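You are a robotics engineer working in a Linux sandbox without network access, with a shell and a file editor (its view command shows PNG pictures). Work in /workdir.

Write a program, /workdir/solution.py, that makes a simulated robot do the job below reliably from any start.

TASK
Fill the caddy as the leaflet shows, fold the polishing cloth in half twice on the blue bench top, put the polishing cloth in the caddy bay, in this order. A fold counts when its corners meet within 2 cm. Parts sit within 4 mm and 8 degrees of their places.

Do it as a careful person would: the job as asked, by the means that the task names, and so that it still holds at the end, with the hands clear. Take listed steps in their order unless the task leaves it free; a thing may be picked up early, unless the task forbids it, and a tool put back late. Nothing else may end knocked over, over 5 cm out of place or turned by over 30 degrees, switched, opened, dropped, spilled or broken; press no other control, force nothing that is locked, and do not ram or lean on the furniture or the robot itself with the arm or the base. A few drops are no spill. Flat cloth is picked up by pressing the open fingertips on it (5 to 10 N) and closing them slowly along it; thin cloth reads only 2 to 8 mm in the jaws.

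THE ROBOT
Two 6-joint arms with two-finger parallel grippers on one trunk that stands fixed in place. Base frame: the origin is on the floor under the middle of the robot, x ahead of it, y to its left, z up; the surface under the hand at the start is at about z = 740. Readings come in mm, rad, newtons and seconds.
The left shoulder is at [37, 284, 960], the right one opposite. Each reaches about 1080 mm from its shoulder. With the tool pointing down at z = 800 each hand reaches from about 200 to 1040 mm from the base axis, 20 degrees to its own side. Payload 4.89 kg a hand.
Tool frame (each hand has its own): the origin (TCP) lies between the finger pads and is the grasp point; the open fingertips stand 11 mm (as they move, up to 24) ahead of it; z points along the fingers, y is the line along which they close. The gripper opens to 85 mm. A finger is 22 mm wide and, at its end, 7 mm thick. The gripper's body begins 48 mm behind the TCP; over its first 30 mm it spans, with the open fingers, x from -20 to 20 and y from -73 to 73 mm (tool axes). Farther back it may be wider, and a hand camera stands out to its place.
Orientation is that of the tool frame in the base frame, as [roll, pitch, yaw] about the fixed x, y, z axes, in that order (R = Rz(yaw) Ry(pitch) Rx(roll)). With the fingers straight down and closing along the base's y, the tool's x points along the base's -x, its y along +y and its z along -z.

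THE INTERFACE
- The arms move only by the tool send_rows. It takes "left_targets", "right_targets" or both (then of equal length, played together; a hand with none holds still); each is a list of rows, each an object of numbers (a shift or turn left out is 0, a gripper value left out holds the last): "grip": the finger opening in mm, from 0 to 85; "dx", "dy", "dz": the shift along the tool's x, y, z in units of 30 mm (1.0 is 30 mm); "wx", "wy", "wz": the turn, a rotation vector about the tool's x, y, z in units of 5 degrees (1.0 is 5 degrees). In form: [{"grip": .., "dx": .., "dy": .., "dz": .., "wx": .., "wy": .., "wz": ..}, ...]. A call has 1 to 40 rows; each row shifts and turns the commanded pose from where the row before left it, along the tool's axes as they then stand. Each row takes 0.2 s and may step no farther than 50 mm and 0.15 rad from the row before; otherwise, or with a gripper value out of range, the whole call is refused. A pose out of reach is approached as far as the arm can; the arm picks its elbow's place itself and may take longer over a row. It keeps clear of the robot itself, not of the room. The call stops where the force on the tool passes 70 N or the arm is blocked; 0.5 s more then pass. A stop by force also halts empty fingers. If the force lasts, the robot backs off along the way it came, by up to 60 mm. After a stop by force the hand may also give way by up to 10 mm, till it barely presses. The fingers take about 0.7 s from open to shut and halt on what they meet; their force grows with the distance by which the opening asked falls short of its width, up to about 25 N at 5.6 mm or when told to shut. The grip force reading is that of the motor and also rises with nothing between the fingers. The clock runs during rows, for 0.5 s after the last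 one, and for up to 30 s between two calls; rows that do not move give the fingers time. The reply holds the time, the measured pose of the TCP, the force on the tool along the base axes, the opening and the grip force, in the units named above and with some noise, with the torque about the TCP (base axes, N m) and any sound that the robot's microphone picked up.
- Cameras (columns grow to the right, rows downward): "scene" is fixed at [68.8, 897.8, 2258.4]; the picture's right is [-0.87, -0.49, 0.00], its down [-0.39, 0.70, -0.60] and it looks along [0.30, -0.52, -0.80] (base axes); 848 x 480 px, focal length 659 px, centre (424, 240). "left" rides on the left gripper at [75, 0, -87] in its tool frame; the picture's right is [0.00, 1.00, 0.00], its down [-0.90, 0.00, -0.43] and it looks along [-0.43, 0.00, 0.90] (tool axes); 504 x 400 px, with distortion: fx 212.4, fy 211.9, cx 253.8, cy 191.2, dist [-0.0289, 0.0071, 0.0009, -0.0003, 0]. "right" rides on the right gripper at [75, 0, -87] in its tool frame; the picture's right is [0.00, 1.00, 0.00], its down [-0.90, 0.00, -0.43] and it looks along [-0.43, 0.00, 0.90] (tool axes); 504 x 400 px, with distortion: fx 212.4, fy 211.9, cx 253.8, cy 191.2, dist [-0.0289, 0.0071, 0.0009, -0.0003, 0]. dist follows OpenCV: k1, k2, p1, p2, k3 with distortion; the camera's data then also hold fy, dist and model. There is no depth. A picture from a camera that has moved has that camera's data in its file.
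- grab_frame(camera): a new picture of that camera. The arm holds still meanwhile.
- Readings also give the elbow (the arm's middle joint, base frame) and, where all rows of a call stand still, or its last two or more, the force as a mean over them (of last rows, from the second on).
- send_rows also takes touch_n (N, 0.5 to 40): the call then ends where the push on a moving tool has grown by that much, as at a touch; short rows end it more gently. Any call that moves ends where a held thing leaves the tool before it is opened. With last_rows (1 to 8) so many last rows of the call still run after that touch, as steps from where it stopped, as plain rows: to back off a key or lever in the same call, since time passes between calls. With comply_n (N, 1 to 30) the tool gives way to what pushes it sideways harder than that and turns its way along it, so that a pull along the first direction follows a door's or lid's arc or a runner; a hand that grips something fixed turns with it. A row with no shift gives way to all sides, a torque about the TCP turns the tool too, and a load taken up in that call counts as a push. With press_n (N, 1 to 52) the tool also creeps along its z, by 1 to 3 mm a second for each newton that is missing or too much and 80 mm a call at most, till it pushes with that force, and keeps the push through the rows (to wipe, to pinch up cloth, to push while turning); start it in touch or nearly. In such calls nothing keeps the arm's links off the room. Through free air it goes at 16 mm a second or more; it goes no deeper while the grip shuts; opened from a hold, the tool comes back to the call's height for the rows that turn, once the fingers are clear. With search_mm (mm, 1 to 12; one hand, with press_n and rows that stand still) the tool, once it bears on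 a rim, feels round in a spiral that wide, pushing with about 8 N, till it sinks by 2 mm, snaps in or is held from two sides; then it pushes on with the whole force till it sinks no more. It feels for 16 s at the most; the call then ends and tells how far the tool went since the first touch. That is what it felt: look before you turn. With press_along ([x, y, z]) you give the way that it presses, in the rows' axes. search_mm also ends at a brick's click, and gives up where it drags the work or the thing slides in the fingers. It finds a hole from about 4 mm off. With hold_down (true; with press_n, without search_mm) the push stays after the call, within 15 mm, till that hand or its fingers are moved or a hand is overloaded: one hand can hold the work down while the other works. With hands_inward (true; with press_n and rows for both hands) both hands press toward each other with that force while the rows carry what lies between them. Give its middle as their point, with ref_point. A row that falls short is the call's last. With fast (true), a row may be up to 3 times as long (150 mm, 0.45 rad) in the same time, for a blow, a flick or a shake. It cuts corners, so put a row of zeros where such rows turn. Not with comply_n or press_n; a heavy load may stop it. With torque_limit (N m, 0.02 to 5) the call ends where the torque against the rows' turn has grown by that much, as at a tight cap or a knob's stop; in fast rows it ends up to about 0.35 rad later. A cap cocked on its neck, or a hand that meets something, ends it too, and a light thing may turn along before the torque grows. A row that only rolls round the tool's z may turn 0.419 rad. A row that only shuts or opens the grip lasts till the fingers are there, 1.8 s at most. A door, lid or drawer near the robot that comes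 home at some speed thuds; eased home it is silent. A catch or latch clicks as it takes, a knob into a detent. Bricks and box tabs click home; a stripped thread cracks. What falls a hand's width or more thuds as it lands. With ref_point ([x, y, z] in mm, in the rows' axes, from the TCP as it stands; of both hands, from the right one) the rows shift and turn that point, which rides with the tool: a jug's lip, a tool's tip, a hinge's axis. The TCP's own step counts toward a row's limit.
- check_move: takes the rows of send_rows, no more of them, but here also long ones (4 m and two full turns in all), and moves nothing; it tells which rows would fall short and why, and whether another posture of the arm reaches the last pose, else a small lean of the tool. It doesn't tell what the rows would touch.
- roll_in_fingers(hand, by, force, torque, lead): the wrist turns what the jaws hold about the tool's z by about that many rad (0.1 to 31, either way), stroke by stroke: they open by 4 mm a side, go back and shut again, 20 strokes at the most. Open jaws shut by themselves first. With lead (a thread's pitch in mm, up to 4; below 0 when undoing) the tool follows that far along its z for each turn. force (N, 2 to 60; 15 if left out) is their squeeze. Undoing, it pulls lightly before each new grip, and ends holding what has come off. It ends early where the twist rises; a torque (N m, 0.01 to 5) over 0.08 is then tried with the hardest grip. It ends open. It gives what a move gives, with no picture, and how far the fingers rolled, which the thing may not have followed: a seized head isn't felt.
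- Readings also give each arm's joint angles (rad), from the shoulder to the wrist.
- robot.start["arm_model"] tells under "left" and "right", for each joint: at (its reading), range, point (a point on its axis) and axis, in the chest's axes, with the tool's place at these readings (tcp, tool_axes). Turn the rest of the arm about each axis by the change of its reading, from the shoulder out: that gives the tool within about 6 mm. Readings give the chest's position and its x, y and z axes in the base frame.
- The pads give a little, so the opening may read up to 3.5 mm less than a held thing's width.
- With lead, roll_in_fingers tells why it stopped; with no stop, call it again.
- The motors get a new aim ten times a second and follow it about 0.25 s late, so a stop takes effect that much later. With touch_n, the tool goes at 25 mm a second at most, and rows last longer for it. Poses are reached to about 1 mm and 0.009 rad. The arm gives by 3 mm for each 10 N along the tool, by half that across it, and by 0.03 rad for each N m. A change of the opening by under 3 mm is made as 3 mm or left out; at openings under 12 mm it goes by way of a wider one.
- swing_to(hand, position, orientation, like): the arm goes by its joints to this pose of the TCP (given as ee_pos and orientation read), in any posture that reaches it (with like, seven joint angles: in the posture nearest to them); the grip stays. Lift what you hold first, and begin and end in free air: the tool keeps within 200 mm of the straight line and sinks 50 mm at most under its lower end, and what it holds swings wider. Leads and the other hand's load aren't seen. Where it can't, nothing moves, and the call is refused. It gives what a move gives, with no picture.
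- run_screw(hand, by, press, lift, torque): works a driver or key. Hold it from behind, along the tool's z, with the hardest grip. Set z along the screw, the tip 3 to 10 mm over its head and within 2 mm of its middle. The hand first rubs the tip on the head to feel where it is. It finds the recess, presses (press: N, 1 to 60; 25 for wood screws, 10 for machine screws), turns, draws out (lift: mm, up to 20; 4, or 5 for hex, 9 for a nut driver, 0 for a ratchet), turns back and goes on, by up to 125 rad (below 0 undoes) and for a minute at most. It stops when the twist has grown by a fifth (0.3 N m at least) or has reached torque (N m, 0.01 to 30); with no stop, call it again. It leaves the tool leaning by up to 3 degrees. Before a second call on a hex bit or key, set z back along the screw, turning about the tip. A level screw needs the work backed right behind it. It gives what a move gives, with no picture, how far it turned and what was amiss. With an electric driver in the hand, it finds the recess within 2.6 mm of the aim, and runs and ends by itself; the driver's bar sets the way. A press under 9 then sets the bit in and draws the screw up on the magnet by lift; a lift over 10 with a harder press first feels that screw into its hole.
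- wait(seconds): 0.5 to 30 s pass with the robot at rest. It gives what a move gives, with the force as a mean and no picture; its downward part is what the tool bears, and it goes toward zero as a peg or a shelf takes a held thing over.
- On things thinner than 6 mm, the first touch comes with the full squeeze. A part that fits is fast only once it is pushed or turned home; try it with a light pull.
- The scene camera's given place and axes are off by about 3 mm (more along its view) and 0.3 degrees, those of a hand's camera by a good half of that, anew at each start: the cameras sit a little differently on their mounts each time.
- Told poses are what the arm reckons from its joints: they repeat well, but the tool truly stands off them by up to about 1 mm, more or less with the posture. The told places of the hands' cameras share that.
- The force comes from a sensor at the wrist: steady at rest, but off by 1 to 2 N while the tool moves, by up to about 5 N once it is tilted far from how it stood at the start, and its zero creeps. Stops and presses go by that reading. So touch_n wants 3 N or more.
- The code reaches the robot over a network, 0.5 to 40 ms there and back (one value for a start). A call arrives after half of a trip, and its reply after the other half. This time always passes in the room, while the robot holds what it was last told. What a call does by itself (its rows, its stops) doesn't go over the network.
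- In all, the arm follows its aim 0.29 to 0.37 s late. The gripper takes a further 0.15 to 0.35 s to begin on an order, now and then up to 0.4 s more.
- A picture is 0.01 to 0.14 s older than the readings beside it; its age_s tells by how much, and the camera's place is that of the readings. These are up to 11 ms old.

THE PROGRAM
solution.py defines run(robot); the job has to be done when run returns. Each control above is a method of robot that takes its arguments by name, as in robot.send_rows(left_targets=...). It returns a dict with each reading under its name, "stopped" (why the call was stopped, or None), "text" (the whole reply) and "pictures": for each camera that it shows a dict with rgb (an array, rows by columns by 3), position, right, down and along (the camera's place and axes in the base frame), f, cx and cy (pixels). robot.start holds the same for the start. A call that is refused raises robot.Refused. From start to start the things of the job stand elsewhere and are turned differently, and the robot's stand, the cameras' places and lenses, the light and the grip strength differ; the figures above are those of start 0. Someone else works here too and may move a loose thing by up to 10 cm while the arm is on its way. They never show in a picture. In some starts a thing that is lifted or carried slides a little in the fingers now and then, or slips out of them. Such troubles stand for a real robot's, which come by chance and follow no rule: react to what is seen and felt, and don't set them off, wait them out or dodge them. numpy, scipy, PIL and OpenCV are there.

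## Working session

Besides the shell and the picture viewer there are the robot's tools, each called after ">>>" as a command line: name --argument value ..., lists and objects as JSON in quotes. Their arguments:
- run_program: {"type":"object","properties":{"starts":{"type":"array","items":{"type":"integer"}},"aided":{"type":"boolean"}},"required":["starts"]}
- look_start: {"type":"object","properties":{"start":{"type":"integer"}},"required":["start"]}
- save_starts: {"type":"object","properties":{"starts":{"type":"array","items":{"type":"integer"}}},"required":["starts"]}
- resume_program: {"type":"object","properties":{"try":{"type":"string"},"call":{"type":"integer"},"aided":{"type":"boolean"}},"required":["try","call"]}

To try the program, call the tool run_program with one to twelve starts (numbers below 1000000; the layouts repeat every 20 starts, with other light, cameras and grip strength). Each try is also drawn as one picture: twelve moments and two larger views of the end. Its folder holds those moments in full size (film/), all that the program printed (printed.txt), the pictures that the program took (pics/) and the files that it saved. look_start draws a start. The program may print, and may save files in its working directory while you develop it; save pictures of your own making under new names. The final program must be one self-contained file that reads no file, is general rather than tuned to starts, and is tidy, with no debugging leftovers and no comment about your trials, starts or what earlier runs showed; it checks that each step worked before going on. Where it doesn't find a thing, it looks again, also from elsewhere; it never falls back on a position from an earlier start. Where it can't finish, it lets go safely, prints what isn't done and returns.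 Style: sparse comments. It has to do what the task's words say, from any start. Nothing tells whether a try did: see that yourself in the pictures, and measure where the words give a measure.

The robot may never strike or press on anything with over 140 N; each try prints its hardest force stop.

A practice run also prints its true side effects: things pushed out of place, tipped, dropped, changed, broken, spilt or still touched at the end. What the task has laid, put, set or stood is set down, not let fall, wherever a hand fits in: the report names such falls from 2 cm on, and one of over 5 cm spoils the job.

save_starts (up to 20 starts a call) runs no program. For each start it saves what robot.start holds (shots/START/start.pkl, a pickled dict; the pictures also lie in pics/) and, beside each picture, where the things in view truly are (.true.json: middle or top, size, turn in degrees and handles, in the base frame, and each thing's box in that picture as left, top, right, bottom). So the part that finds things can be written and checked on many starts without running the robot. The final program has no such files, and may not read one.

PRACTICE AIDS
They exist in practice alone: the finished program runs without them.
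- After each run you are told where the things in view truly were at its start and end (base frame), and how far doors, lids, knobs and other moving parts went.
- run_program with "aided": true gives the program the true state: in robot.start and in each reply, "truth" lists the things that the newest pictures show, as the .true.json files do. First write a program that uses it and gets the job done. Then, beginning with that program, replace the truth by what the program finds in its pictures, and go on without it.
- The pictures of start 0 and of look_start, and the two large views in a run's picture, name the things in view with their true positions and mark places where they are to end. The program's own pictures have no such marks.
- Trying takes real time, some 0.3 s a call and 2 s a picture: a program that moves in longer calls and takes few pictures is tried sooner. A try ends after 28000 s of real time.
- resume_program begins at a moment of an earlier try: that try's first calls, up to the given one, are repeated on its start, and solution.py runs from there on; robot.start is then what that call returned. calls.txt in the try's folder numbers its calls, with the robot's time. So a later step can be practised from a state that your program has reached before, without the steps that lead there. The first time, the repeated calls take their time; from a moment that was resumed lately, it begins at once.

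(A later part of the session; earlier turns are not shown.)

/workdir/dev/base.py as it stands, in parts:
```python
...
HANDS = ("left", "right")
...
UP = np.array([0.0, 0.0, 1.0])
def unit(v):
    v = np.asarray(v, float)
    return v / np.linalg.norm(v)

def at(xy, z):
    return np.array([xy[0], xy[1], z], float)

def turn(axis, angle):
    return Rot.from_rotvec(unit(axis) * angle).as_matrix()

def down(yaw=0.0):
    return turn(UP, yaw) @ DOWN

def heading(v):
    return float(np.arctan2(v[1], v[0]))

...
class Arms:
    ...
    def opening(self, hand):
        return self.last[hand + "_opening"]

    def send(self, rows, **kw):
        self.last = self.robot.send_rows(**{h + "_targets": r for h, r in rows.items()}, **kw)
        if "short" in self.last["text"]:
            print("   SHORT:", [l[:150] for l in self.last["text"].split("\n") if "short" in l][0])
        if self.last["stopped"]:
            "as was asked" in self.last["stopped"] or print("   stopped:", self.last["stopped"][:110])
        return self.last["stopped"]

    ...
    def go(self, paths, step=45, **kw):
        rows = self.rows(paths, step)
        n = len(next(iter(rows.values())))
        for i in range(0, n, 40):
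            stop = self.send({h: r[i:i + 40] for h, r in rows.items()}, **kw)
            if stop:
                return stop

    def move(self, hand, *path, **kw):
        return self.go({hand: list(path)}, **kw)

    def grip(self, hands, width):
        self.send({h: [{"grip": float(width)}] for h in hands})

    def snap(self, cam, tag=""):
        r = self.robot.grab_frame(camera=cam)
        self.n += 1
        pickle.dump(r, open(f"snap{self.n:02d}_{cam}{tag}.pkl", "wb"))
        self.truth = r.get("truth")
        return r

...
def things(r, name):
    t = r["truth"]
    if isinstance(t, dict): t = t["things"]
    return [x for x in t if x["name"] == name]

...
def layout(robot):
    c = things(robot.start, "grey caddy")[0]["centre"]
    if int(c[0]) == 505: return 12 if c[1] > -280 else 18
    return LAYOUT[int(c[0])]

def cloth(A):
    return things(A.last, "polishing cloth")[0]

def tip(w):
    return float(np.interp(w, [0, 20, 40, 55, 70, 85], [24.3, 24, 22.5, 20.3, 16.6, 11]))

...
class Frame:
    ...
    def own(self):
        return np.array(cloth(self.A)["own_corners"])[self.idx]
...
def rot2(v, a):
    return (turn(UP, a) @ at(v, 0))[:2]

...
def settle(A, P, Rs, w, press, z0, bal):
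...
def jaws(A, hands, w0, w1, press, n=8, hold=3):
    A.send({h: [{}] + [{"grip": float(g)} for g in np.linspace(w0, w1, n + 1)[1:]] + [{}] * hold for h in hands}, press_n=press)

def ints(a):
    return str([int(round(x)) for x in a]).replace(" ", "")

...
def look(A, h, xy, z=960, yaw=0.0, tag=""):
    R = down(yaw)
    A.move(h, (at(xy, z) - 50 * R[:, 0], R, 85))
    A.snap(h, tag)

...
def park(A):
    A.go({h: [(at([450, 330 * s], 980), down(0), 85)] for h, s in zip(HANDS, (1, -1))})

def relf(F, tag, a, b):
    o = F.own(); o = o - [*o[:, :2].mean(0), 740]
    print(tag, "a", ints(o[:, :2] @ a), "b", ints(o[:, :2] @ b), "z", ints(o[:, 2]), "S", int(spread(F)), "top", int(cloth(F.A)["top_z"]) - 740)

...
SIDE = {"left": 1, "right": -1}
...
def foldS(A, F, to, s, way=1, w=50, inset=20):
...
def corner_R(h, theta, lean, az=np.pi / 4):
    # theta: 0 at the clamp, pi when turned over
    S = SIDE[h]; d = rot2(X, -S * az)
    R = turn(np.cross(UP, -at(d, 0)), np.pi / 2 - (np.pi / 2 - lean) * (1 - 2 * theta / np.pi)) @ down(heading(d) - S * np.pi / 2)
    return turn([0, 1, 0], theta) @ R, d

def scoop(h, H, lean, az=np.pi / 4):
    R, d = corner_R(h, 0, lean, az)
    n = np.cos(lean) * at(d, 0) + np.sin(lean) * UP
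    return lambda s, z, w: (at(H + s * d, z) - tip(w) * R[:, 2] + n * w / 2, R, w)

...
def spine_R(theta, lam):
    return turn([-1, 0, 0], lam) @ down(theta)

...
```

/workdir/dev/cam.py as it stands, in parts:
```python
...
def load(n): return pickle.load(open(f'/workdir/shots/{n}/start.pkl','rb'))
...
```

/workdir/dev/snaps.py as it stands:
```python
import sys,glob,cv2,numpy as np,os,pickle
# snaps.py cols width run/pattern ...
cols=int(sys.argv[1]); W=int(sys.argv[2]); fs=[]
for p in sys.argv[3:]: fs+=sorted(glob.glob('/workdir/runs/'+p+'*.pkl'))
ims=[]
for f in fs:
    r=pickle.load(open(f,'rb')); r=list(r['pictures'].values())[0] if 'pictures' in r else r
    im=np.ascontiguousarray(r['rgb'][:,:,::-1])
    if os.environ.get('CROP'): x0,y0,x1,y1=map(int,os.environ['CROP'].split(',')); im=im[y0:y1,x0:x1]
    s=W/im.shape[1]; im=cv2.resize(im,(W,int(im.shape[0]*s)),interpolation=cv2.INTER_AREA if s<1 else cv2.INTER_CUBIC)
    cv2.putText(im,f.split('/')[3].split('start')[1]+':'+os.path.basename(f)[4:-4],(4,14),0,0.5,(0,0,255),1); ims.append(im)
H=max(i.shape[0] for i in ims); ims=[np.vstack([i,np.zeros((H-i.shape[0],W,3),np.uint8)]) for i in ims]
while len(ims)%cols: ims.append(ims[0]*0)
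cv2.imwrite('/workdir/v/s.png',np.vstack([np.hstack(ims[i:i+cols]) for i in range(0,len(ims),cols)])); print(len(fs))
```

>>> run_program --starts '[6]' --aided true

```text
start 6: the program ran to its end; ended at 2 s after 18 calls; force stops 0; side effects: none; picture: runs/022_start6/film.png
truly, at the start (base frame, mm): grey caddy middle [447.0, -310.0, 755.0], turned -89.0 degrees; polish bottle middle [712.0, -260.0, 789.0], turned 13.0 degrees; felt dauber middle [549.0, 336.0, 772.0], turned 166.0 degrees; felt dauber middle [614.0, 239.0, 772.0], turned -87.0 degrees; hole gauge middle [621.0, -276.0, 771.0], turned -91.0 degrees; polishing cloth middle [553.0, 57.0, 741.0], its own corners [[442.0, 253.0, 741.0], [360.0, -55.0, 741.0], [664.0, -133.0, 741.0], [746.0, 168.0, 742.0]], 99% lying open; blue bench top top [620.0, 0.0, 740.0], turned 90.0 degrees; caddy bay top [414.0, -311.0, 744.0], turned 91.0 degrees; leaflet middle [851.0, 86.0, 873.0], turned -89.0 degrees
truly, at the end (base frame, mm): grey caddy middle [447.0, -310.0, 755.0], turned -89.0 degrees; polish bottle middle [712.0, -260.0, 789.0], turned 13.0 degrees; felt dauber middle [549.0, 336.0, 772.0], turned 166.0 degrees; felt dauber middle [614.0, 239.0, 772.0], turned -87.0 degrees; hole gauge middle [621.0, -276.0, 771.0], turned -91.0 degrees; polishing cloth middle [553.0, 57.0, 741.0], its own corners [[442.0, 253.0, 741.0], [360.0, -55.0, 741.0], [664.0, -133.0, 741.0], [746.0, 168.0, 742.0]], 99% lying open; blue bench top top [620.0, 0.0, 740.0], turned 90.0 degrees; caddy bay top [414.0, -311.0, 744.0], turned 91.0 degrees
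280 -40 ['left row 11: joint 6 at its end (1 is at the shoulder); short by 11.0 mm an', "rightrow 2: the arm would meet the robot's body; short by 43.0 mm and 0.0 r"]
280 0 ["rightrow 2: the arm would meet the robot's body; short by 43.0 mm and 0.0 r"]
280 40 ["rightrow 2: the arm would meet the robot's body; short by 43.0 mm and 0.0 r"]
280 80 ["rightrow 2: the arm would meet the robot's body; short by 43.0 mm and 0.0 r"]
280 120 ["left row 1: the arm would meet the robot's body; short by 15.0 mm and 0.0 r", "rightrow 2: the arm would meet the robot's body; short by 43.0 mm and 0.0 r"]
330 -40 ['left row 11: joint 6 at its end (1 is at the shoulder); short by 10.0 mm an']
330 0 []
330 40 []
330 80 []
380 -80 ['left row 11: joint 6 at its end (1 is at the shoulder); short by 17.0 mm an']
380 0 []
380 80 []
430 -80 ['left row 11: joint 6 at its end (1 is at the shoulder); short by 15.0 mm an']
430 0 []
430 80 []
480 -80 ['left row 11: joint 6 at its end (1 is at the shoulder); short by 14.0 mm an']
480 0 []
```

```bash
cd /workdir; cat >> dev/base.py <<'E'

def foldT(A, F, corner, phi, w=50, inset=20, lean=0.25):
    # fold line along v, turned in the air; the near loose pair lands on `corner`; the left hand keeps hold
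    u, v = F.u, F.v
    NL, NR, FL, FR = F.c
    yaw = heading(u); a, b = rot2(X, phi), rot2(Y, phi)
    R = down(yaw - np.pi / 2)
    P = {"left": (NL + FL) / 2 - inset * v, "right": (NR + FR) / 2 + inset * v}
    A.go({h: [(at(P[h], 860), R, w)] for h in P})
    settle(A, P, {h: R for h in P}, w, 7, 740, 0)
    jaws(A, HANDS, w, 0, 7)
    print("T", [A.opening(h) for h in HANDS], end=" ")
    da = np.pi / 2 + phi - yaw; to = corner + 159 * a + (134 - 175) * b
    A.go({h: [(at(P[h], 800), R)] + [(at(F.m + k * (to - F.m) + rot2(P[h] - F.m, k * da), 925), turn(UP, k * da) @ R) for k in np.linspace(0, 1, 10)] for h in HANDS}, step=18)
    R = down(phi)
    T = {h: A.pose(h)[0][:2] for h in HANDS}
    def pose(h, s, z, k):
        Q = turn(-at(a, 0), k * lean * (h == "right")) @ R
        return at(T[h] + s * b, 748 + z) - 24 * Q[:, 2], Q
    A.go({h: [pose(h, *p) for p in [(0, 135, 0), (60, 115, .3), (130, 60, .7), (175, 0, 1)]] for h in HANDS}, step=15)
    A.grip(["right"], 16)
    A.move("right", pose("right", 183, 6, 1), pose("right", 225, 8, 0), pose("right", 200, 110, 0), step=12)
    F.idx = [F.idx[i] for i in (0, 2, 1, 3)]
    relf(F, "fold1", a, b)
    print("hem", [ints(p - at(corner, 740)) for p in F.own()[:2]])

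def foldQ(A, F, xe, lean=0.7, apex=0.95, over=0):
    o = F.own()[:, :2]; near, far = o[:2].mean(0), o[2:].mean(0)
    a = unit(far - near); b = rot2(a, np.pi / 2); phi = heading(a); Z = turn(UP, phi)
    near = far - 318 * a
    d = unit([1, 1])
    H = {"right": near + unit(a + b) * (xe - 7 - near[0]) / unit(a + b)[0], "left": A.pose("left")[0][:2]}
    G = {h: H[h] + (318 - 2 * (H[h] - near) @ a + over) * a for h in HANDS}
    f = scoop("right", H["right"], lean)
    side = lambda p: (p[0] - at(65 * Y, 0), *p[1:])
    A.move("right", (f(0, 880, 85)[0] + [60, -130, 0], *f(0, 880, 85)[1:]), side(f(-12, 800, 85)), side(f(-12, 710, 85)), step=30)
    A.snap("right", "edge")
    A.move("right", f(-12, 710, 85), f(-10, 745, 85), step=10)
    for w, k in ((60, -8), (35, -5), (18, -2), (0, 0)):
        A.move("right", *[f(k, 749 + k / 2, w)] * 2, step=20)
    A.snap("right", "clamped")
    print("depth", ints([(H["right"] - near) @ k for k in (a, b)]), [A.opening(h) for h in HANDS], end=" ")
    def pose(h, t):
        th = t * np.pi
        L = np.linalg.norm(G[h] - H[h]) / 2
        R = Z @ (corner_R(h, th, lean, np.pi / 4 - phi)[0] if h == "right" else spine_R(th * 0.96, np.interp(t, [0, .5, .75, 1], [0, .9, .9, .55])))
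        r = L * (1 - (1 - apex) * np.sin(th) ** 2) * (1 - 0.1 * np.sin(2 * th) ** 2)
        k = 0.5 - r * np.cos(th) / L / 2
        return at(H[h] + k * (G[h] - H[h]), 749 + 4 * t + r * np.sin(th)) - 24 * R[:, 2], R
    A.go({h: [pose(h, t) for t in np.linspace(0, .5, 7)[1:]] for h in HANDS}, step=15)
    A.snap("left", "top"); A.snap("right", "top"); print([A.opening(h) for h in HANDS], "far moved", ints(F.own()[2:, :2].mean(0) - far), end=" ")
    A.go({h: [pose(h, t) for t in np.linspace(.5, 1, 7)[1:]] for h in HANDS}, step=15)
    A.snap("left", "laid"); A.snap("right", "laid")
    A.grip(HANDS, 16)
    E = {h: pose(h, 1) for h in HANDS}
    A.go({h: [(E[h][0] - 30 * E[h][1][:, 2] * [2, 2, .3], E[h][1]), (E[h][0] - 110 * E[h][1][:, 2] * [.6, .6, 1], E[h][1])] for h in HANDS}, step=12)
    print(ints(F.own()[2:, :2].mean(0) - far), cloth(A)["lies_open"]); relf(F, "fold2", a, b)
    A.go({"left": [(at([500, 380], 980), down(1.5), 85), (at([450, 380], 980), down(0), 85)], "right": [(at([450, -200], 980), down(0), 85)]})
    look(A, "right", F.own()[:, :2].mean(0) - 80 * a + 80 * b, 930, 0, "stack")
E
cat > dev/exp20.py <<'E'
def run(robot):
    A = Arms(robot); F = Frame(A)
    xe = things(A.last, "blue bench top")[0]["top"][0] - 340
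    park(A)
    foldT(A, F, np.array([xe - 40, 30]), -0.2)
    foldQ(A, F, xe)
E
cat dev/base.py dev/exp20.py > solution.py
```

```text
(no output)
```

>>> run_program --starts '[6,8,11,15,17,2]' --aided true

```text
start 6: the program ran to its end; ended at 69 s after 30 calls; force stops 0; side effects: none; picture: runs/023_start6/film.png
truly, at the start (base frame, mm): grey caddy middle [447.0, -310.0, 755.0], turned -89.0 degrees; polish bottle middle [712.0, -260.0, 789.0], turned 13.0 degrees; felt dauber middle [549.0, 336.0, 772.0], turned 166.0 degrees; felt dauber middle [614.0, 239.0, 772.0], turned -87.0 degrees; hole gauge middle [621.0, -276.0, 771.0], turned -91.0 degrees; polishing cloth middle [553.0, 57.0, 741.0], its own corners [[442.0, 253.0, 741.0], [360.0, -55.0, 741.0], [664.0, -133.0, 741.0], [746.0, 168.0, 742.0]], 99% lying open; blue bench top top [620.0, 0.0, 740.0], turned 90.0 degrees; caddy bay top [414.0, -311.0, 744.0], turned 91.0 degrees; leaflet middle [851.0, 86.0, 873.0], turned -89.0 degrees
truly, at the end (base frame, mm): grey caddy middle [447.0, -310.0, 755.0], turned -89.0 degrees; polish bottle middle [712.0, -260.0, 789.0], turned 13.0 degrees; felt dauber middle [549.0, 336.0, 772.0], turned 166.0 degrees; felt dauber middle [614.0, 239.0, 772.0], turned -87.0 degrees; hole gauge middle [621.0, -276.0, 771.0], turned -91.0 degrees; polishing cloth middle [490.0, 49.0, 746.0], its own corners [[558.0, -28.0, 763.0], [527.0, -48.0, 743.0], [534.0, -41.0, 741.0], [553.0, -9.0, 763.0]], 26% lying open; blue bench top top [620.0, 0.0, 740.0], turned 90.0 degrees; caddy bay top [414.0, -311.0, 744.0], turned 91.0 degrees; leaflet middle [851.0, 86.0, 873.0], turned -89.0 degrees
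T [2.4, 2.4] fold1 a [-157,-156,157,155] b [-1,7,-6,0] z [-14,-18,3,1] S 314 top 22
hem ['[1,-5,-14]', '[4,3,-18]']
depth [30,30] [2.4, 3.5] [2.4, 3.5] far moved [-18,-6] [-17,-6] 0.26
fold2 a [14,5,-12,-7] b [7,24,-20,-11] z [23,23,3,1] S 51 top 24

start 8: the program ran to its end; ended at 68 s after 30 calls; force stops 1, the hardest at 70 N; side effects: none; picture: runs/023_start8/film.png
truly, at the start (base frame, mm): grey caddy middle [576.0, -442.0, 755.0], turned -69.0 degrees; polish bottle middle [716.0, -252.0, 789.0], turned 86.0 degrees; felt dauber middle [700.0, 315.0, 772.0], turned -60.0 degrees; felt dauber middle [559.0, 281.0, 772.0], turned 124.0 degrees; hole gauge middle [565.0, -236.0, 771.0], turned -13.0 degrees; polishing cloth middle [545.0, 56.0, 741.0], its own corners [[452.0, 261.0, 741.0], [343.0, -38.0, 741.0], [638.0, -144.0, 741.0], [748.0, 149.0, 742.0]], 99% lying open; blue bench top top [670.0, 0.0, 740.0], turned 90.0 degrees; caddy bay top [545.0, -454.0, 744.0], turned 111.0 degrees; leaflet middle [898.0, 59.0, 873.0], turned -88.0 degrees
truly, at the end (base frame, mm): grey caddy middle [576.0, -442.0, 755.0], turned -69.0 degrees; polish bottle middle [716.0, -252.0, 789.0], turned 86.0 degrees; felt dauber middle [700.0, 315.0, 772.0], turned -60.0 degrees; felt dauber middle [559.0, 281.0, 772.0], turned 124.0 degrees; hole gauge middle [565.0, -236.0, 771.0], turned -13.0 degrees; polishing cloth middle [537.0, 53.0, 744.0], its own corners [[587.0, -43.0, 747.0], [583.0, -42.0, 742.0], [587.0, -38.0, 741.0], [580.0, -21.0, 758.0]], 27% lying open; blue bench top top [670.0, 0.0, 740.0], turned 90.0 degrees; leaflet middle [898.0, 59.0, 873.0], turned -88.0 degrees
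T [2.4, 2.4] fold1 a [-160,-153,155,158] b [6,7,-9,-4] z [-12,-19,2,1] S 318 top 24
hem ['[-5,6,-12]', '[2,5,-19]']
   stopped: stopped in row 26 (right hand): the force on the tool passed its limit at 70 N (the readings are from after th
depth [32,32] [2.4, 2.7] [2.4, 2.4] far moved [-10,0] [-8,0] 0.27
fold2 a [4,-8,0,3] b [-6,14,-6,-1] z [7,18,2,1] S 26 top 21

start 11: the program ran to its end; ended at 70 s after 30 calls; force stops 1, the hardest at 70 N; side effects: none; picture: runs/023_start11/film.png
truly, at the start (base frame, mm): grey caddy middle [559.0, -467.0, 755.0], turned -4.0 degrees; polish bottle middle [749.0, -187.0, 789.0], turned -119.0 degrees; felt dauber middle [635.0, 328.0, 772.0], turned 141.0 degrees; felt dauber middle [672.0, 273.0, 772.0], turned 18.0 degrees; hole gauge middle [571.0, -276.0, 771.0], turned -41.0 degrees; polishing cloth middle [574.0, 20.0, 741.0], its own corners [[467.0, 218.0, 741.0], [379.0, -88.0, 741.0], [681.0, -172.0, 741.0], [769.0, 128.0, 742.0]], 99% lying open; blue bench top top [670.0, -50.0, 740.0], turned 90.0 degrees; caddy bay top [557.0, -500.0, 744.0], turned 176.0 degrees; leaflet middle [909.0, -50.0, 873.0], turned -90.0 degrees
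truly, at the end (base frame, mm): grey caddy middle [559.0, -467.0, 755.0], turned -4.0 degrees; polish bottle middle [749.0, -187.0, 789.0], turned -119.0 degrees; felt dauber middle [635.0, 328.0, 772.0], turned 141.0 degrees; felt dauber middle [672.0, 273.0, 772.0], turned 18.0 degrees; hole gauge middle [571.0, -276.0, 771.0], turned -41.0 degrees; polishing cloth middle [538.0, 48.0, 746.0], its own corners [[598.0, -29.0, 744.0], [590.0, -43.0, 743.0], [588.0, -40.0, 741.0], [599.0, -10.0, 748.0]], 25% lying open; blue bench top top [670.0, -50.0, 740.0], turned 90.0 degrees; caddy bay top [557.0, -500.0, 744.0], turned 176.0 degrees; leaflet middle [909.0, -50.0, 873.0], turned -90.0 degrees
T [2.4, 2.4] fold1 a [-158,-154,157,155] b [0,7,-5,-1] z [-14,-19,3,1] S 315 top 23
hem ['[-1,-5,-14]', '[4,1,-19]']
   stopped: stopped in row 4 (right hand): the force on the tool passed its limit at 70 N (the readings are from after the
depth [31,31] [2.4, 3.6] [2.4, 3.1] far moved [-8,-2] [-7,-2] 0.25
fold2 a [4,1,-1,-4] b [2,21,-13,-11] z [4,8,3,1] S 34 top 31

start 15: the program ran to its end; ended at 72 s after 30 calls; force stops 0; side effects: none; picture: runs/023_start15/film.png
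truly, at the start (base frame, mm): grey caddy middle [553.0, -351.0, 755.0], turned -168.0 degrees; polish bottle middle [747.0, -467.0, 789.0], turned 37.0 degrees; felt dauber middle [650.0, 376.0, 772.0], turned 98.0 degrees; felt dauber middle [632.0, 256.0, 772.0], turned -25.0 degrees; hole gauge middle [739.0, -238.0, 771.0], turned -180.0 degrees; polishing cloth middle [652.0, 11.0, 741.0], its own corners [[532.0, 201.0, 741.0], [464.0, -109.0, 741.0], [772.0, -174.0, 741.0], [840.0, 131.0, 742.0]], 100% lying open; blue bench top top [720.0, -50.0, 740.0], turned 90.0 degrees; caddy bay top [546.0, -320.0, 744.0], turned 12.0 degrees
truly, at the end (base frame, mm): grey caddy middle [553.0, -351.0, 755.0], turned -168.0 degrees; polish bottle middle [747.0, -467.0, 789.0], turned 37.0 degrees; felt dauber middle [650.0, 376.0, 772.0], turned 98.0 degrees; felt dauber middle [632.0, 256.0, 772.0], turned -25.0 degrees; hole gauge middle [739.0, -238.0, 771.0], turned -180.0 degrees; polishing cloth middle [579.0, 59.0, 747.0], its own corners [[578.0, -20.0, 745.0], [614.0, -50.0, 742.0], [617.0, -47.0, 741.0], [568.0, -29.0, 747.0]], 28% lying open; blue bench top top [720.0, -50.0, 740.0], turned 90.0 degrees; caddy bay top [546.0, -320.0, 744.0], turned 12.0 degrees; leaflet middle [951.0, -53.0, 873.0], turned -91.0 degrees
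T [6.1, 2.3] fold1 a [-159,-153,155,157] b [7,13,-12,-9] z [-14,-21,3,1] S 316 top 20
hem ['[-5,9,-14]', '[2,14,-21]']
depth [32,32] [2.3, 0.0] [2.3, 0.0] far moved [-22,-6] [-24,-8] 0.28
fold2 a [-20,-27,23,25] b [12,0,-8,-4] z [5,7,2,1] S 52 top 38

start 17: the program ran to its end; ended at 68 s after 30 calls; force stops 0; side effects: none; picture: runs/023_start17/film.png
truly, at the start (base frame, mm): grey caddy middle [449.0, -342.0, 755.0], turned -79.0 degrees; polish bottle middle [678.0, -411.0, 789.0], turned -29.0 degrees; felt dauber middle [630.0, 234.0, 772.0], turned 22.0 degrees; felt dauber middle [702.0, 299.0, 772.0], turned -156.0 degrees; hole gauge middle [697.0, -191.0, 771.0], turned -159.0 degrees; polishing cloth middle [525.0, -1.0, 741.0], its own corners [[403.0, 188.0, 741.0], [338.0, -123.0, 741.0], [646.0, -185.0, 741.0], [712.0, 121.0, 742.0]], 99% lying open; blue bench top top [620.0, -50.0, 740.0], turned 90.0 degrees; caddy bay top [417.0, -348.0, 744.0], turned 101.0 degrees; leaflet middle [844.0, -66.0, 873.0], turned -93.0 degrees
truly, at the end (base frame, mm): grey caddy middle [449.0, -342.0, 755.0], turned -79.0 degrees; polish bottle middle [678.0, -411.0, 789.0], turned -29.0 degrees; felt dauber middle [630.0, 234.0, 772.0], turned 22.0 degrees; felt dauber middle [702.0, 299.0, 772.0], turned -156.0 degrees; hole gauge middle [697.0, -191.0, 771.0], turned -159.0 degrees; polishing cloth middle [484.0, 72.0, 748.0], its own corners [[528.0, -2.0, 751.0], [521.0, -43.0, 743.0], [523.0, -39.0, 741.0], [448.0, 53.0, 756.0]], 28% lying open; blue bench top top [620.0, -50.0, 740.0], turned 90.0 degrees; caddy bay top [417.0, -348.0, 744.0], turned 101.0 degrees; leaflet middle [844.0, -66.0, 873.0], turned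 -93.0 degrees
T [2.4, 2.4] fold1 a [-158,-155,157,156] b [-1,6,-5,1] z [-14,-18,3,1] S 315 top 23
hem ['[0,-6,-14]', '[4,0,-18]']
depth [30,30] [2.4, 0.7]    stopped: stopped in row 18 (right hand): the held thing left the tool; the commanded pose is now the measured one
[2.4, 0.0] far moved [-27,-2] [-26,-1] 0.28
fold2 a [21,-69,23,24] b [11,47,-31,-27] z [11,16,3,1] S 121 top 39

start 2: the program ran to its end; ended at 64 s after 30 calls; force stops 2, the hardest at 70 N; side effects: none; picture: runs/023_start2/film.png
truly, at the start (base frame, mm): grey caddy middle [754.0, -399.0, 755.0], turned 88.0 degrees; polish bottle middle [827.0, -137.0, 789.0], turned 21.0 degrees; felt dauber middle [794.0, 311.0, 772.0], turned 8.0 degrees; felt dauber middle [867.0, 311.0, 772.0], turned 19.0 degrees; hole gauge middle [715.0, -220.0, 771.0], turned -31.0 degrees; polishing cloth middle [750.0, 79.0, 741.0], its own corners [[620.0, 263.0, 741.0], [569.0, -51.0, 741.0], [879.0, -100.0, 741.0], [932.0, 209.0, 742.0]], 99% lying open; blue bench top top [820.0, 50.0, 740.0], turned 90.0 degrees; caddy bay top [786.0, -401.0, 744.0], turned -92.0 degrees
truly, at the end (base frame, mm): grey caddy middle [754.0, -399.0, 755.0], turned 88.0 degrees; polish bottle middle [827.0, -137.0, 789.0], turned 21.0 degrees; felt dauber middle [794.0, 311.0, 772.0], turned 8.0 degrees; felt dauber middle [867.0, 311.0, 772.0], turned 19.0 degrees; hole gauge middle [715.0, -220.0, 771.0], turned -31.0 degrees; polishing cloth middle [690.0, 52.0, 746.0], its own corners [[755.0, -27.0, 760.0], [728.0, -43.0, 743.0], [739.0, -35.0, 741.0], [731.0, -13.0, 762.0]], 26% lying open; blue bench top top [820.0, 50.0, 740.0], turned 90.0 degrees; leaflet middle [1035.0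, 48.0, 873.0], turned -91.0 degrees
T [2.3, 2.9]    SHORT: right hand out of reach, approached as far as the arm can: row 1 (row 1: joint 3 at its end (1 is at the shoulder); short by 5.0 mm and 0.0 rad)
fold1 a [-160,-154,153,161] b [9,8,-14,-3] z [-11,-10,2,1] S 322 top 23
hem ['[-2,13,-11]', '[4,11,-10]']
   stopped: stopped in row 26 (right hand): the force on the tool passed its limit at 70 N (the readings are from after th
   stopped: stopped in row 6 (right hand): the force on the tool passed its limit at 70 N (the readings are from after the
depth [29,29] [2.3, 3.5] [2.3, 3.2] far moved [-14,-3] [-12,-2] 0.26
fold2 a [16,-11,-7,2] b [7,14,-16,-5] z [20,22,3,1] S 35 top 23
```

```bash
cd /workdir; python3 dev/snaps.py 7 280 '023_start6/*' '023_start11/*' '023_start15/*' '023_start8/*'; cat runs/023_start11/calls.txt | cut -c1-200 | sed -n 8,20p
```

```text
28
8 24.3 s send_rows
9 29.0 s send_rows
10 30.3 s send_rows
11 33.8 s send_rows
12 39.7 s send_rows
13 39.8 s grab_frame
14 41.0 s send_rows
15 42.5 s send_rows
16 44.3 s send_rows
17 46.1 s send_rows
18 47.8 s send_rows
19 47.9 s grab_frame
20 52.3 s send_rows
```

View /workdir/v/s.png

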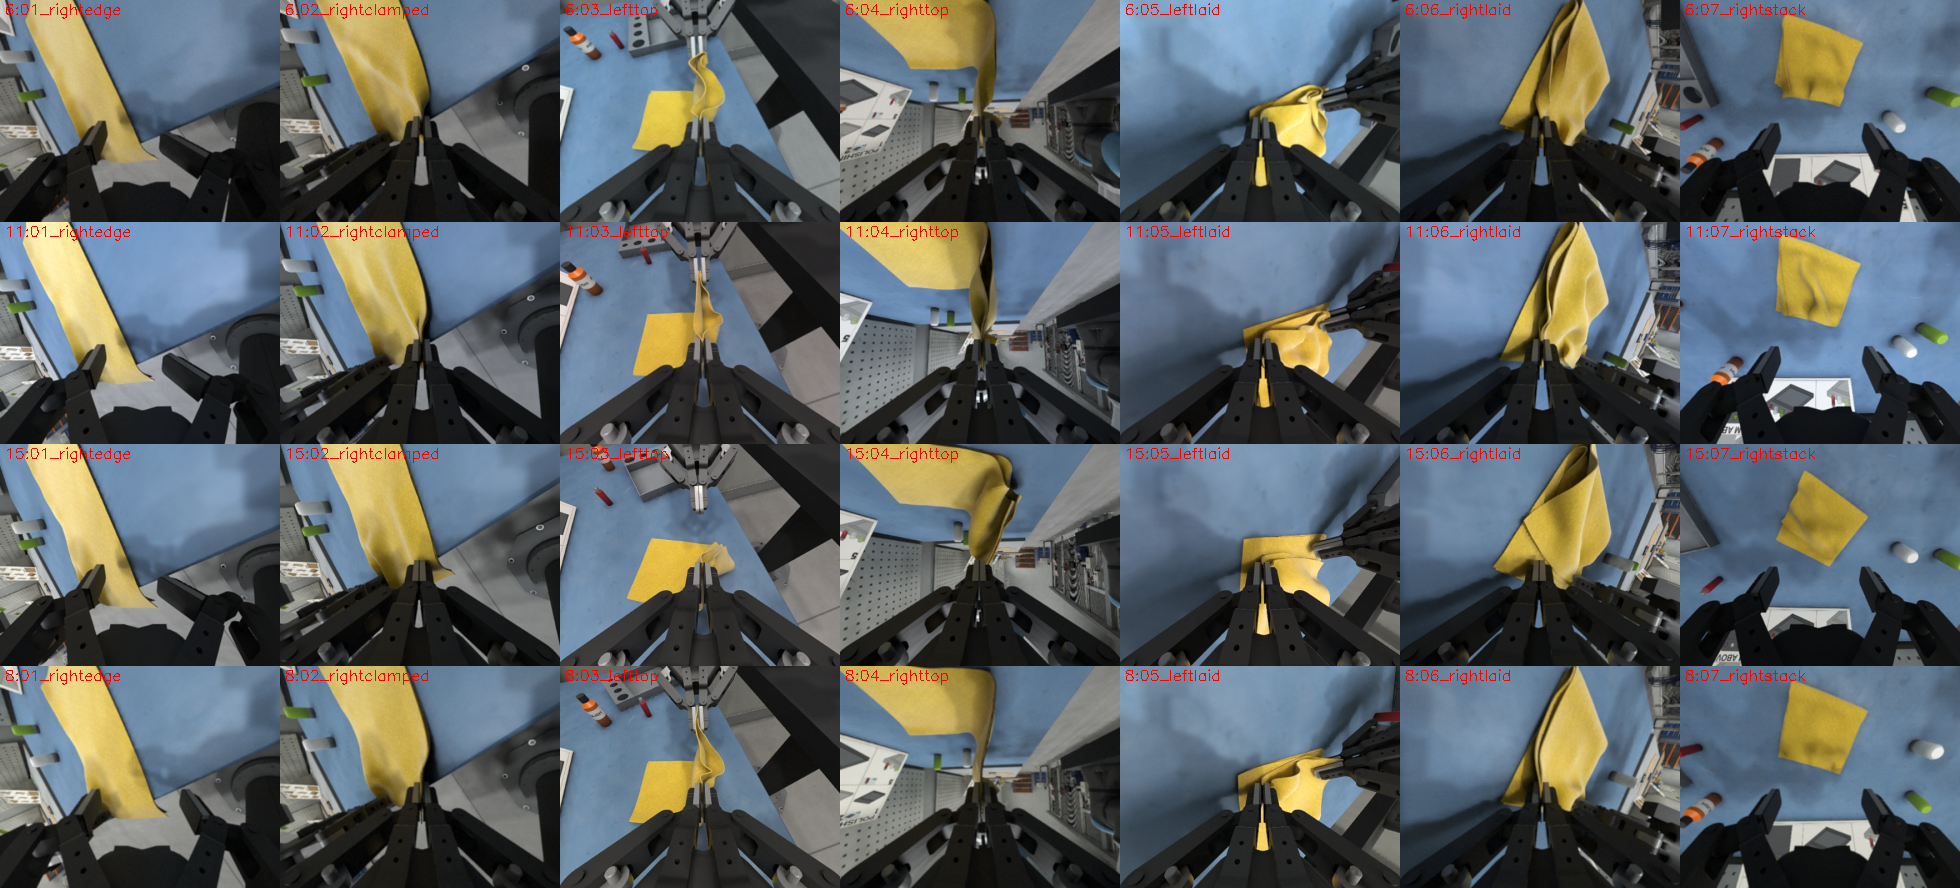

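```bash
cd /workdir; cat > dev/t2.py <<'E'
import pickle,sys
exec(open('dev/base.py').read())
for n,xe in ((6,280),(8,330),(11,330),(15,380),(17,280),(2,480)):
    for s in ('snap01_rightedge','snap02_rightclamped'):
        r=pickle.load(open(f'runs/023_start{n}/{s}.pkl','rb'))
        p=np.array(r['right_ee_pos']); R=Rot.from_euler('xyz',r['right_orientation']).as_matrix(); w=r['right_opening']
        low=min((p+tip(w)*R[:,2]+k*w/2*R[:,1] for k in (1,-1)),key=lambda q:q[2])
        R0=corner_R('right',0,.7)[0]
        print(n,s[7:],np.round(low-[xe,0,0],1),np.round(Rot.from_matrix(R@R0.T).as_rotvec(),3),r['right_force'],[ints(np.array(c)-[xe,0,0]) for c in things(r,'polishing cloth')[0]['own_corners']])
E
python3 dev/t2.py
```

```text
Traceback (most recent call last):
  File "/workdir/dev/t2.py", line 6, in <module>
    p=np.array(r['right_ee_pos']); R=Rot.from_euler('xyz',r['right_orientation']).as_matrix(); w=r['right_opening']
               ~^^^^^^^^^^^^^^^^
KeyError: 'right_ee_pos'
```

```bash
cd /workdir; python3 - <<'E'
import pickle
r=pickle.load(open('runs/023_start8/snap01_rightedge.pkl','rb'))
print(r.keys()); print(r['text']); print({k:v for k,v in r['pictures']['right'].items() if k!='rgb'})
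E
cat > dev/t2.py <<'E'
import pickle,sys
exec(open('dev/base.py').read())
for n,xe in ((6,280),(8,330),(11,330),(15,380),(17,280),(2,480)):
    st=pickle.load(open(f'shots/{n}/start.pkl','rb')); c0=st['pictures']['right']
    C=lambda c:np.array([c['right'],c['down'],c['along']]).T
    R0=Rot.from_euler('xyz',st['right_orientation']).as_matrix(); M=C(c0).T@R0; t=C(c0).T@(np.array(st['right_ee_pos'])-c0['position'])
    for s,w in (('snap01_rightedge',85),('snap02_rightclamped',3)):
        r=pickle.load(open(f'runs/023_start{n}/{s}.pkl','rb')); c=r['pictures']['right']
        p=c['position']+C(c)@t; R=C(c)@M
        low=min((p+tip(w)*R[:,2]+k*w/2*R[:,1] for k in (1,-1)),key=lambda q:q[2])
        R1=corner_R('right',0,.7)[0]
        print(n,s[7:],np.round(low-[xe,0,0],1),np.round(Rot.from_matrix(R@R1.T).as_rotvec(),3),[ints(np.array(c)-[xe,0,0]) for c in things(r,'polishing cloth')[0]['own_corners']])
E
python3 dev/t2.py
```

```text
dict_keys(['stopped', 'text', 'taken', 'truth', 'pictures'])
taken
{'position': array([344.8, -88.5, 842.9]), 'right': array([-0.5491, -0.5455, -0.6332]), 'down': array([-0.8292,  0.4502,  0.3312]), 'along': array([ 0.1044,  0.7068, -0.6996]), 'f': 212.4, 'cx': 253.8, 'cy': 191.2, 'fy': 211.9, 'dist': array([-0.0289,  0.0071,  0.0009, -0.0003,  0.    ]), 'model': 'radial', 'age_s': 0.124}
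6 rightedge [-16.8 -22.4 716. ] [-0.007  0.002 -0.006] ['[-39,25,726]', '[268,-42,743]', '[267,-36,741]', '[-36,33,722]']
6 rightclamped [ -5.8  51.9 749.1] [ 0.001 -0.003 -0.   ] ['[-25,61,733]', '[251,-49,742]', '[257,-41,741]', '[-22,68,732]']
8 rightedge [-18.  -15.1 739.3] [-0.011  0.009 -0.005] ['[-43,37,724]', '[261,-42,742]', '[265,-37,741]', '[-37,37,720]']
8 rightclamped [ -9.3  57.8 747.4] [-0.001 -0.004  0.003] ['[-34,51,779]', '[260,-43,742]', '[264,-38,741]', '[-16,58,756]']
11 rightedge [-21.1 -29.4 716.2] [-0.026  0.016 -0.005] ['[-40,25,726]', '[267,-42,743]', '[265,-38,741]', '[-36,31,721]']
11 rightclamped [ -6.1  50.8 748.1] [-0.002  0.002  0.001] ['[-29,59,762]', '[260,-45,743]', '[259,-41,741]', '[-30,66,756]']
15 rightedge [-20.3 -11.1 714.3] [-0.004  0.005 -0.002] ['[-45,41,726]', '[259,-42,743]', '[260,-39,741]', '[-38,46,720]']
15 rightclamped [ -9.4  64.2 747.7] [ 0.001 -0.001 -0.007] ['[-40,57,714]', '[245,-47,742]', '[248,-43,741]', '[-34,60,711]']
17 rightedge [-16.7 -29.6 715.6] [-0.015  0.006 -0.001] ['[-40,24,726]', '[268,-43,743]', '[268,-37,741]', '[-36,30,723]']
17 rightclamped [ -5.7  48.1 747.5] [ 0.005  0.004 -0.008] ['[-30,49,738]', '[259,-48,743]', '[259,-42,741]', '[-27,49,724]']
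2 rightedge [-16.9 -12.3 740.1] [-0.004 -0.    -0.001] ['[-43,44,729]', '[261,-41,742]', '[271,-32,741]', '[-36,42,730]']
2 rightclamped [ -8.2  61.1 748.4] [ 0.008 -0.001 -0.002] ['[-29,74,757]', '[250,-45,742]', '[261,-35,741]', '[-14,71,749]']
```

```bash
cd /workdir; ls runs/023_start8/film runs/023_start2/film; grep -n . runs/023_start8/calls.txt | sed -n 10,16p; python3 - <<'E'
import cv2,glob,numpy as np
ims=[cv2.imread(f) for n in (8,2) for f in sorted(glob.glob(f'runs/023_start{n}/film/0[67]*'))]
print(ims[0].shape)
cv2.imwrite('v/s.png',np.vstack([np.hstack(ims[:2]),np.hstack(ims[2:])]))
E
```

```text
runs/023_start2/film:
00_0s.png
01_5s.png
02_11s.png
03_24s.png
04_30s.png
05_37s.png
06_37s.png
07_42s.png
08_47s.png
09_53s.png
10_61s.png
11_64s.png

runs/023_start8/film:
00_0s.png
01_6s.png
02_11s.png
03_24s.png
04_30s.png
05_39s.png
06_39s.png
07_45s.png
08_52s.png
09_58s.png
10_66s.png
11_68s.png
10:10 30.0 s send_rows
11:11 33.5 s send_rows
12:12 39.4 s send_rows
13:13 39.4 s grab_frame
14:14 42.5 s send_rows
15:15 43.5 s send_rows
16:16 44.5 s send_rows
(400, 640, 3)
```

View /workdir/v/s.png

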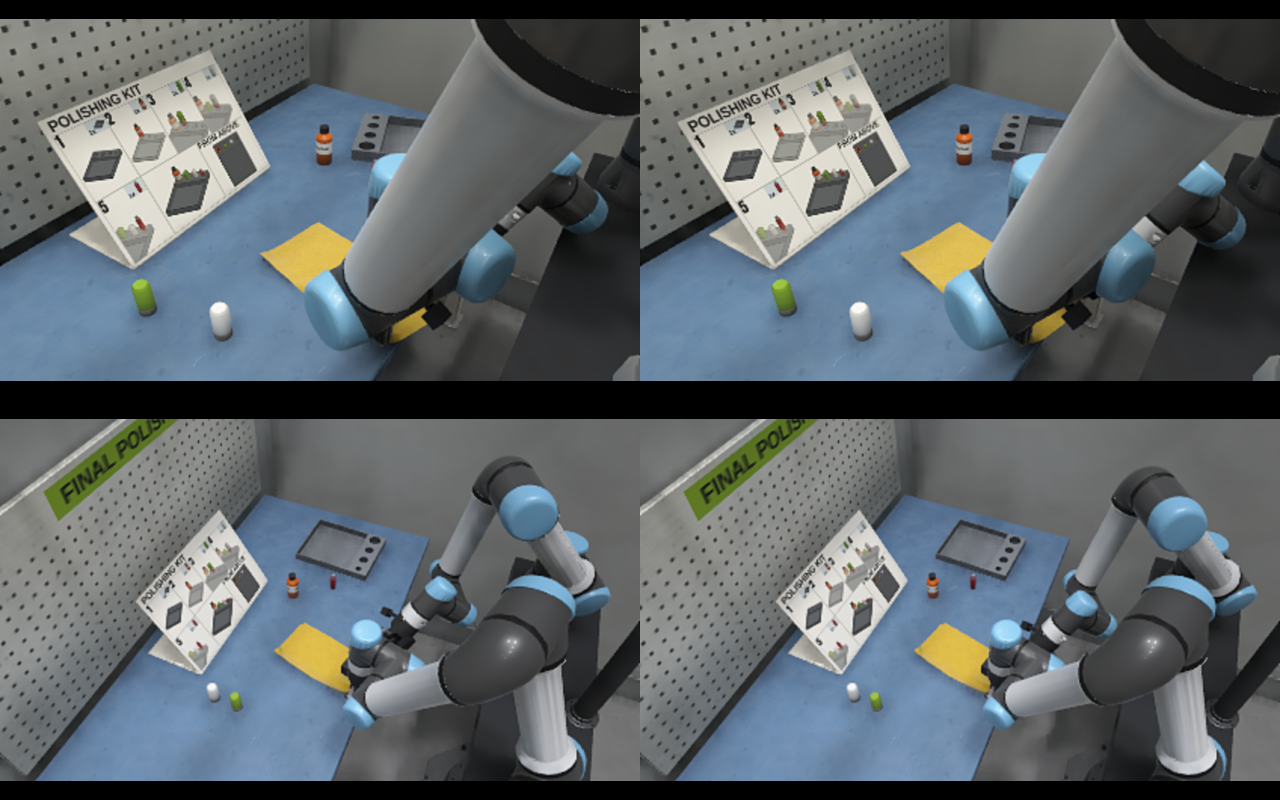

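```bash
cd /workdir
cat > dev/exp21.py <<'E'
def run(robot):
    A = Arms(robot); F = Frame(A)
    V = {14: 0, 0: 1, 10: 2, 13: 3, 6: 0, 9: 1, 15: 2, 17: 3, 8: 0, 11: 1, 16: 2, 18: 3}[layout(robot)]
    xe = things(A.last, "blue bench top")[0]["top"][0] - 340
    park(A)
    foldS(A, F, np.array([xe + 190, 60]), 1, -1)
    T = turn([0, 1, 0], -np.radians(8)); off = 54
    o = F.own()[:, :2]
    u = unit(o[2] + o[3] - o[0] - o[1]); v = rot2(u, np.pi / 2); yaw = heading(u)
    c = o.mean(0) + 77 * v
    Rs = {h: down(yaw - SIDE[h] * np.pi / 2) @ T for h in HANDS}
    P = {h: c + SIDE[h] * off * v for h in HANDS}
    ws = [[50], [30], [30, 60], [60]][V]
    park(A)
    A.go({h: [(at(c + 2 * (P[h] - c), 870), Rs[h], ws[0]), (at(P[h], 840), Rs[h], ws[0])] for h in HANDS})
    for k, w in enumerate(ws):
        if k:
            A.send({h: [{"dz": -0.15}, {"grip": 16}, {"dz": -0.3}] for h in HANDS})
        settle(A, P, Rs, w, 7, 745, 0)
        A.snap("right", "set")
        jaws(A, HANDS, w, 0, 7)
        D = F.own()[:, :2] - o
        print("V", ws, [A.opening(h) for h in HANDS], "along", ints(D @ u), "across", ints(D @ v))
    A.snap("left", "pinch"); A.snap("right", "pinch")
    A.go({h: [(at(P[h], 800), Rs[h]), (at(P[h], 935), Rs[h]), (at(P[h] - 100 * u, 935), Rs[h])] for h in HANDS}, step=15)
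    print([A.opening(h) for h in HANDS], end=" "); relf(F, "hang", v, u)
    A.snap("right", "hang")
E
cat dev/base.py dev/exp21.py > solution.py
```

```text
(no output)
```

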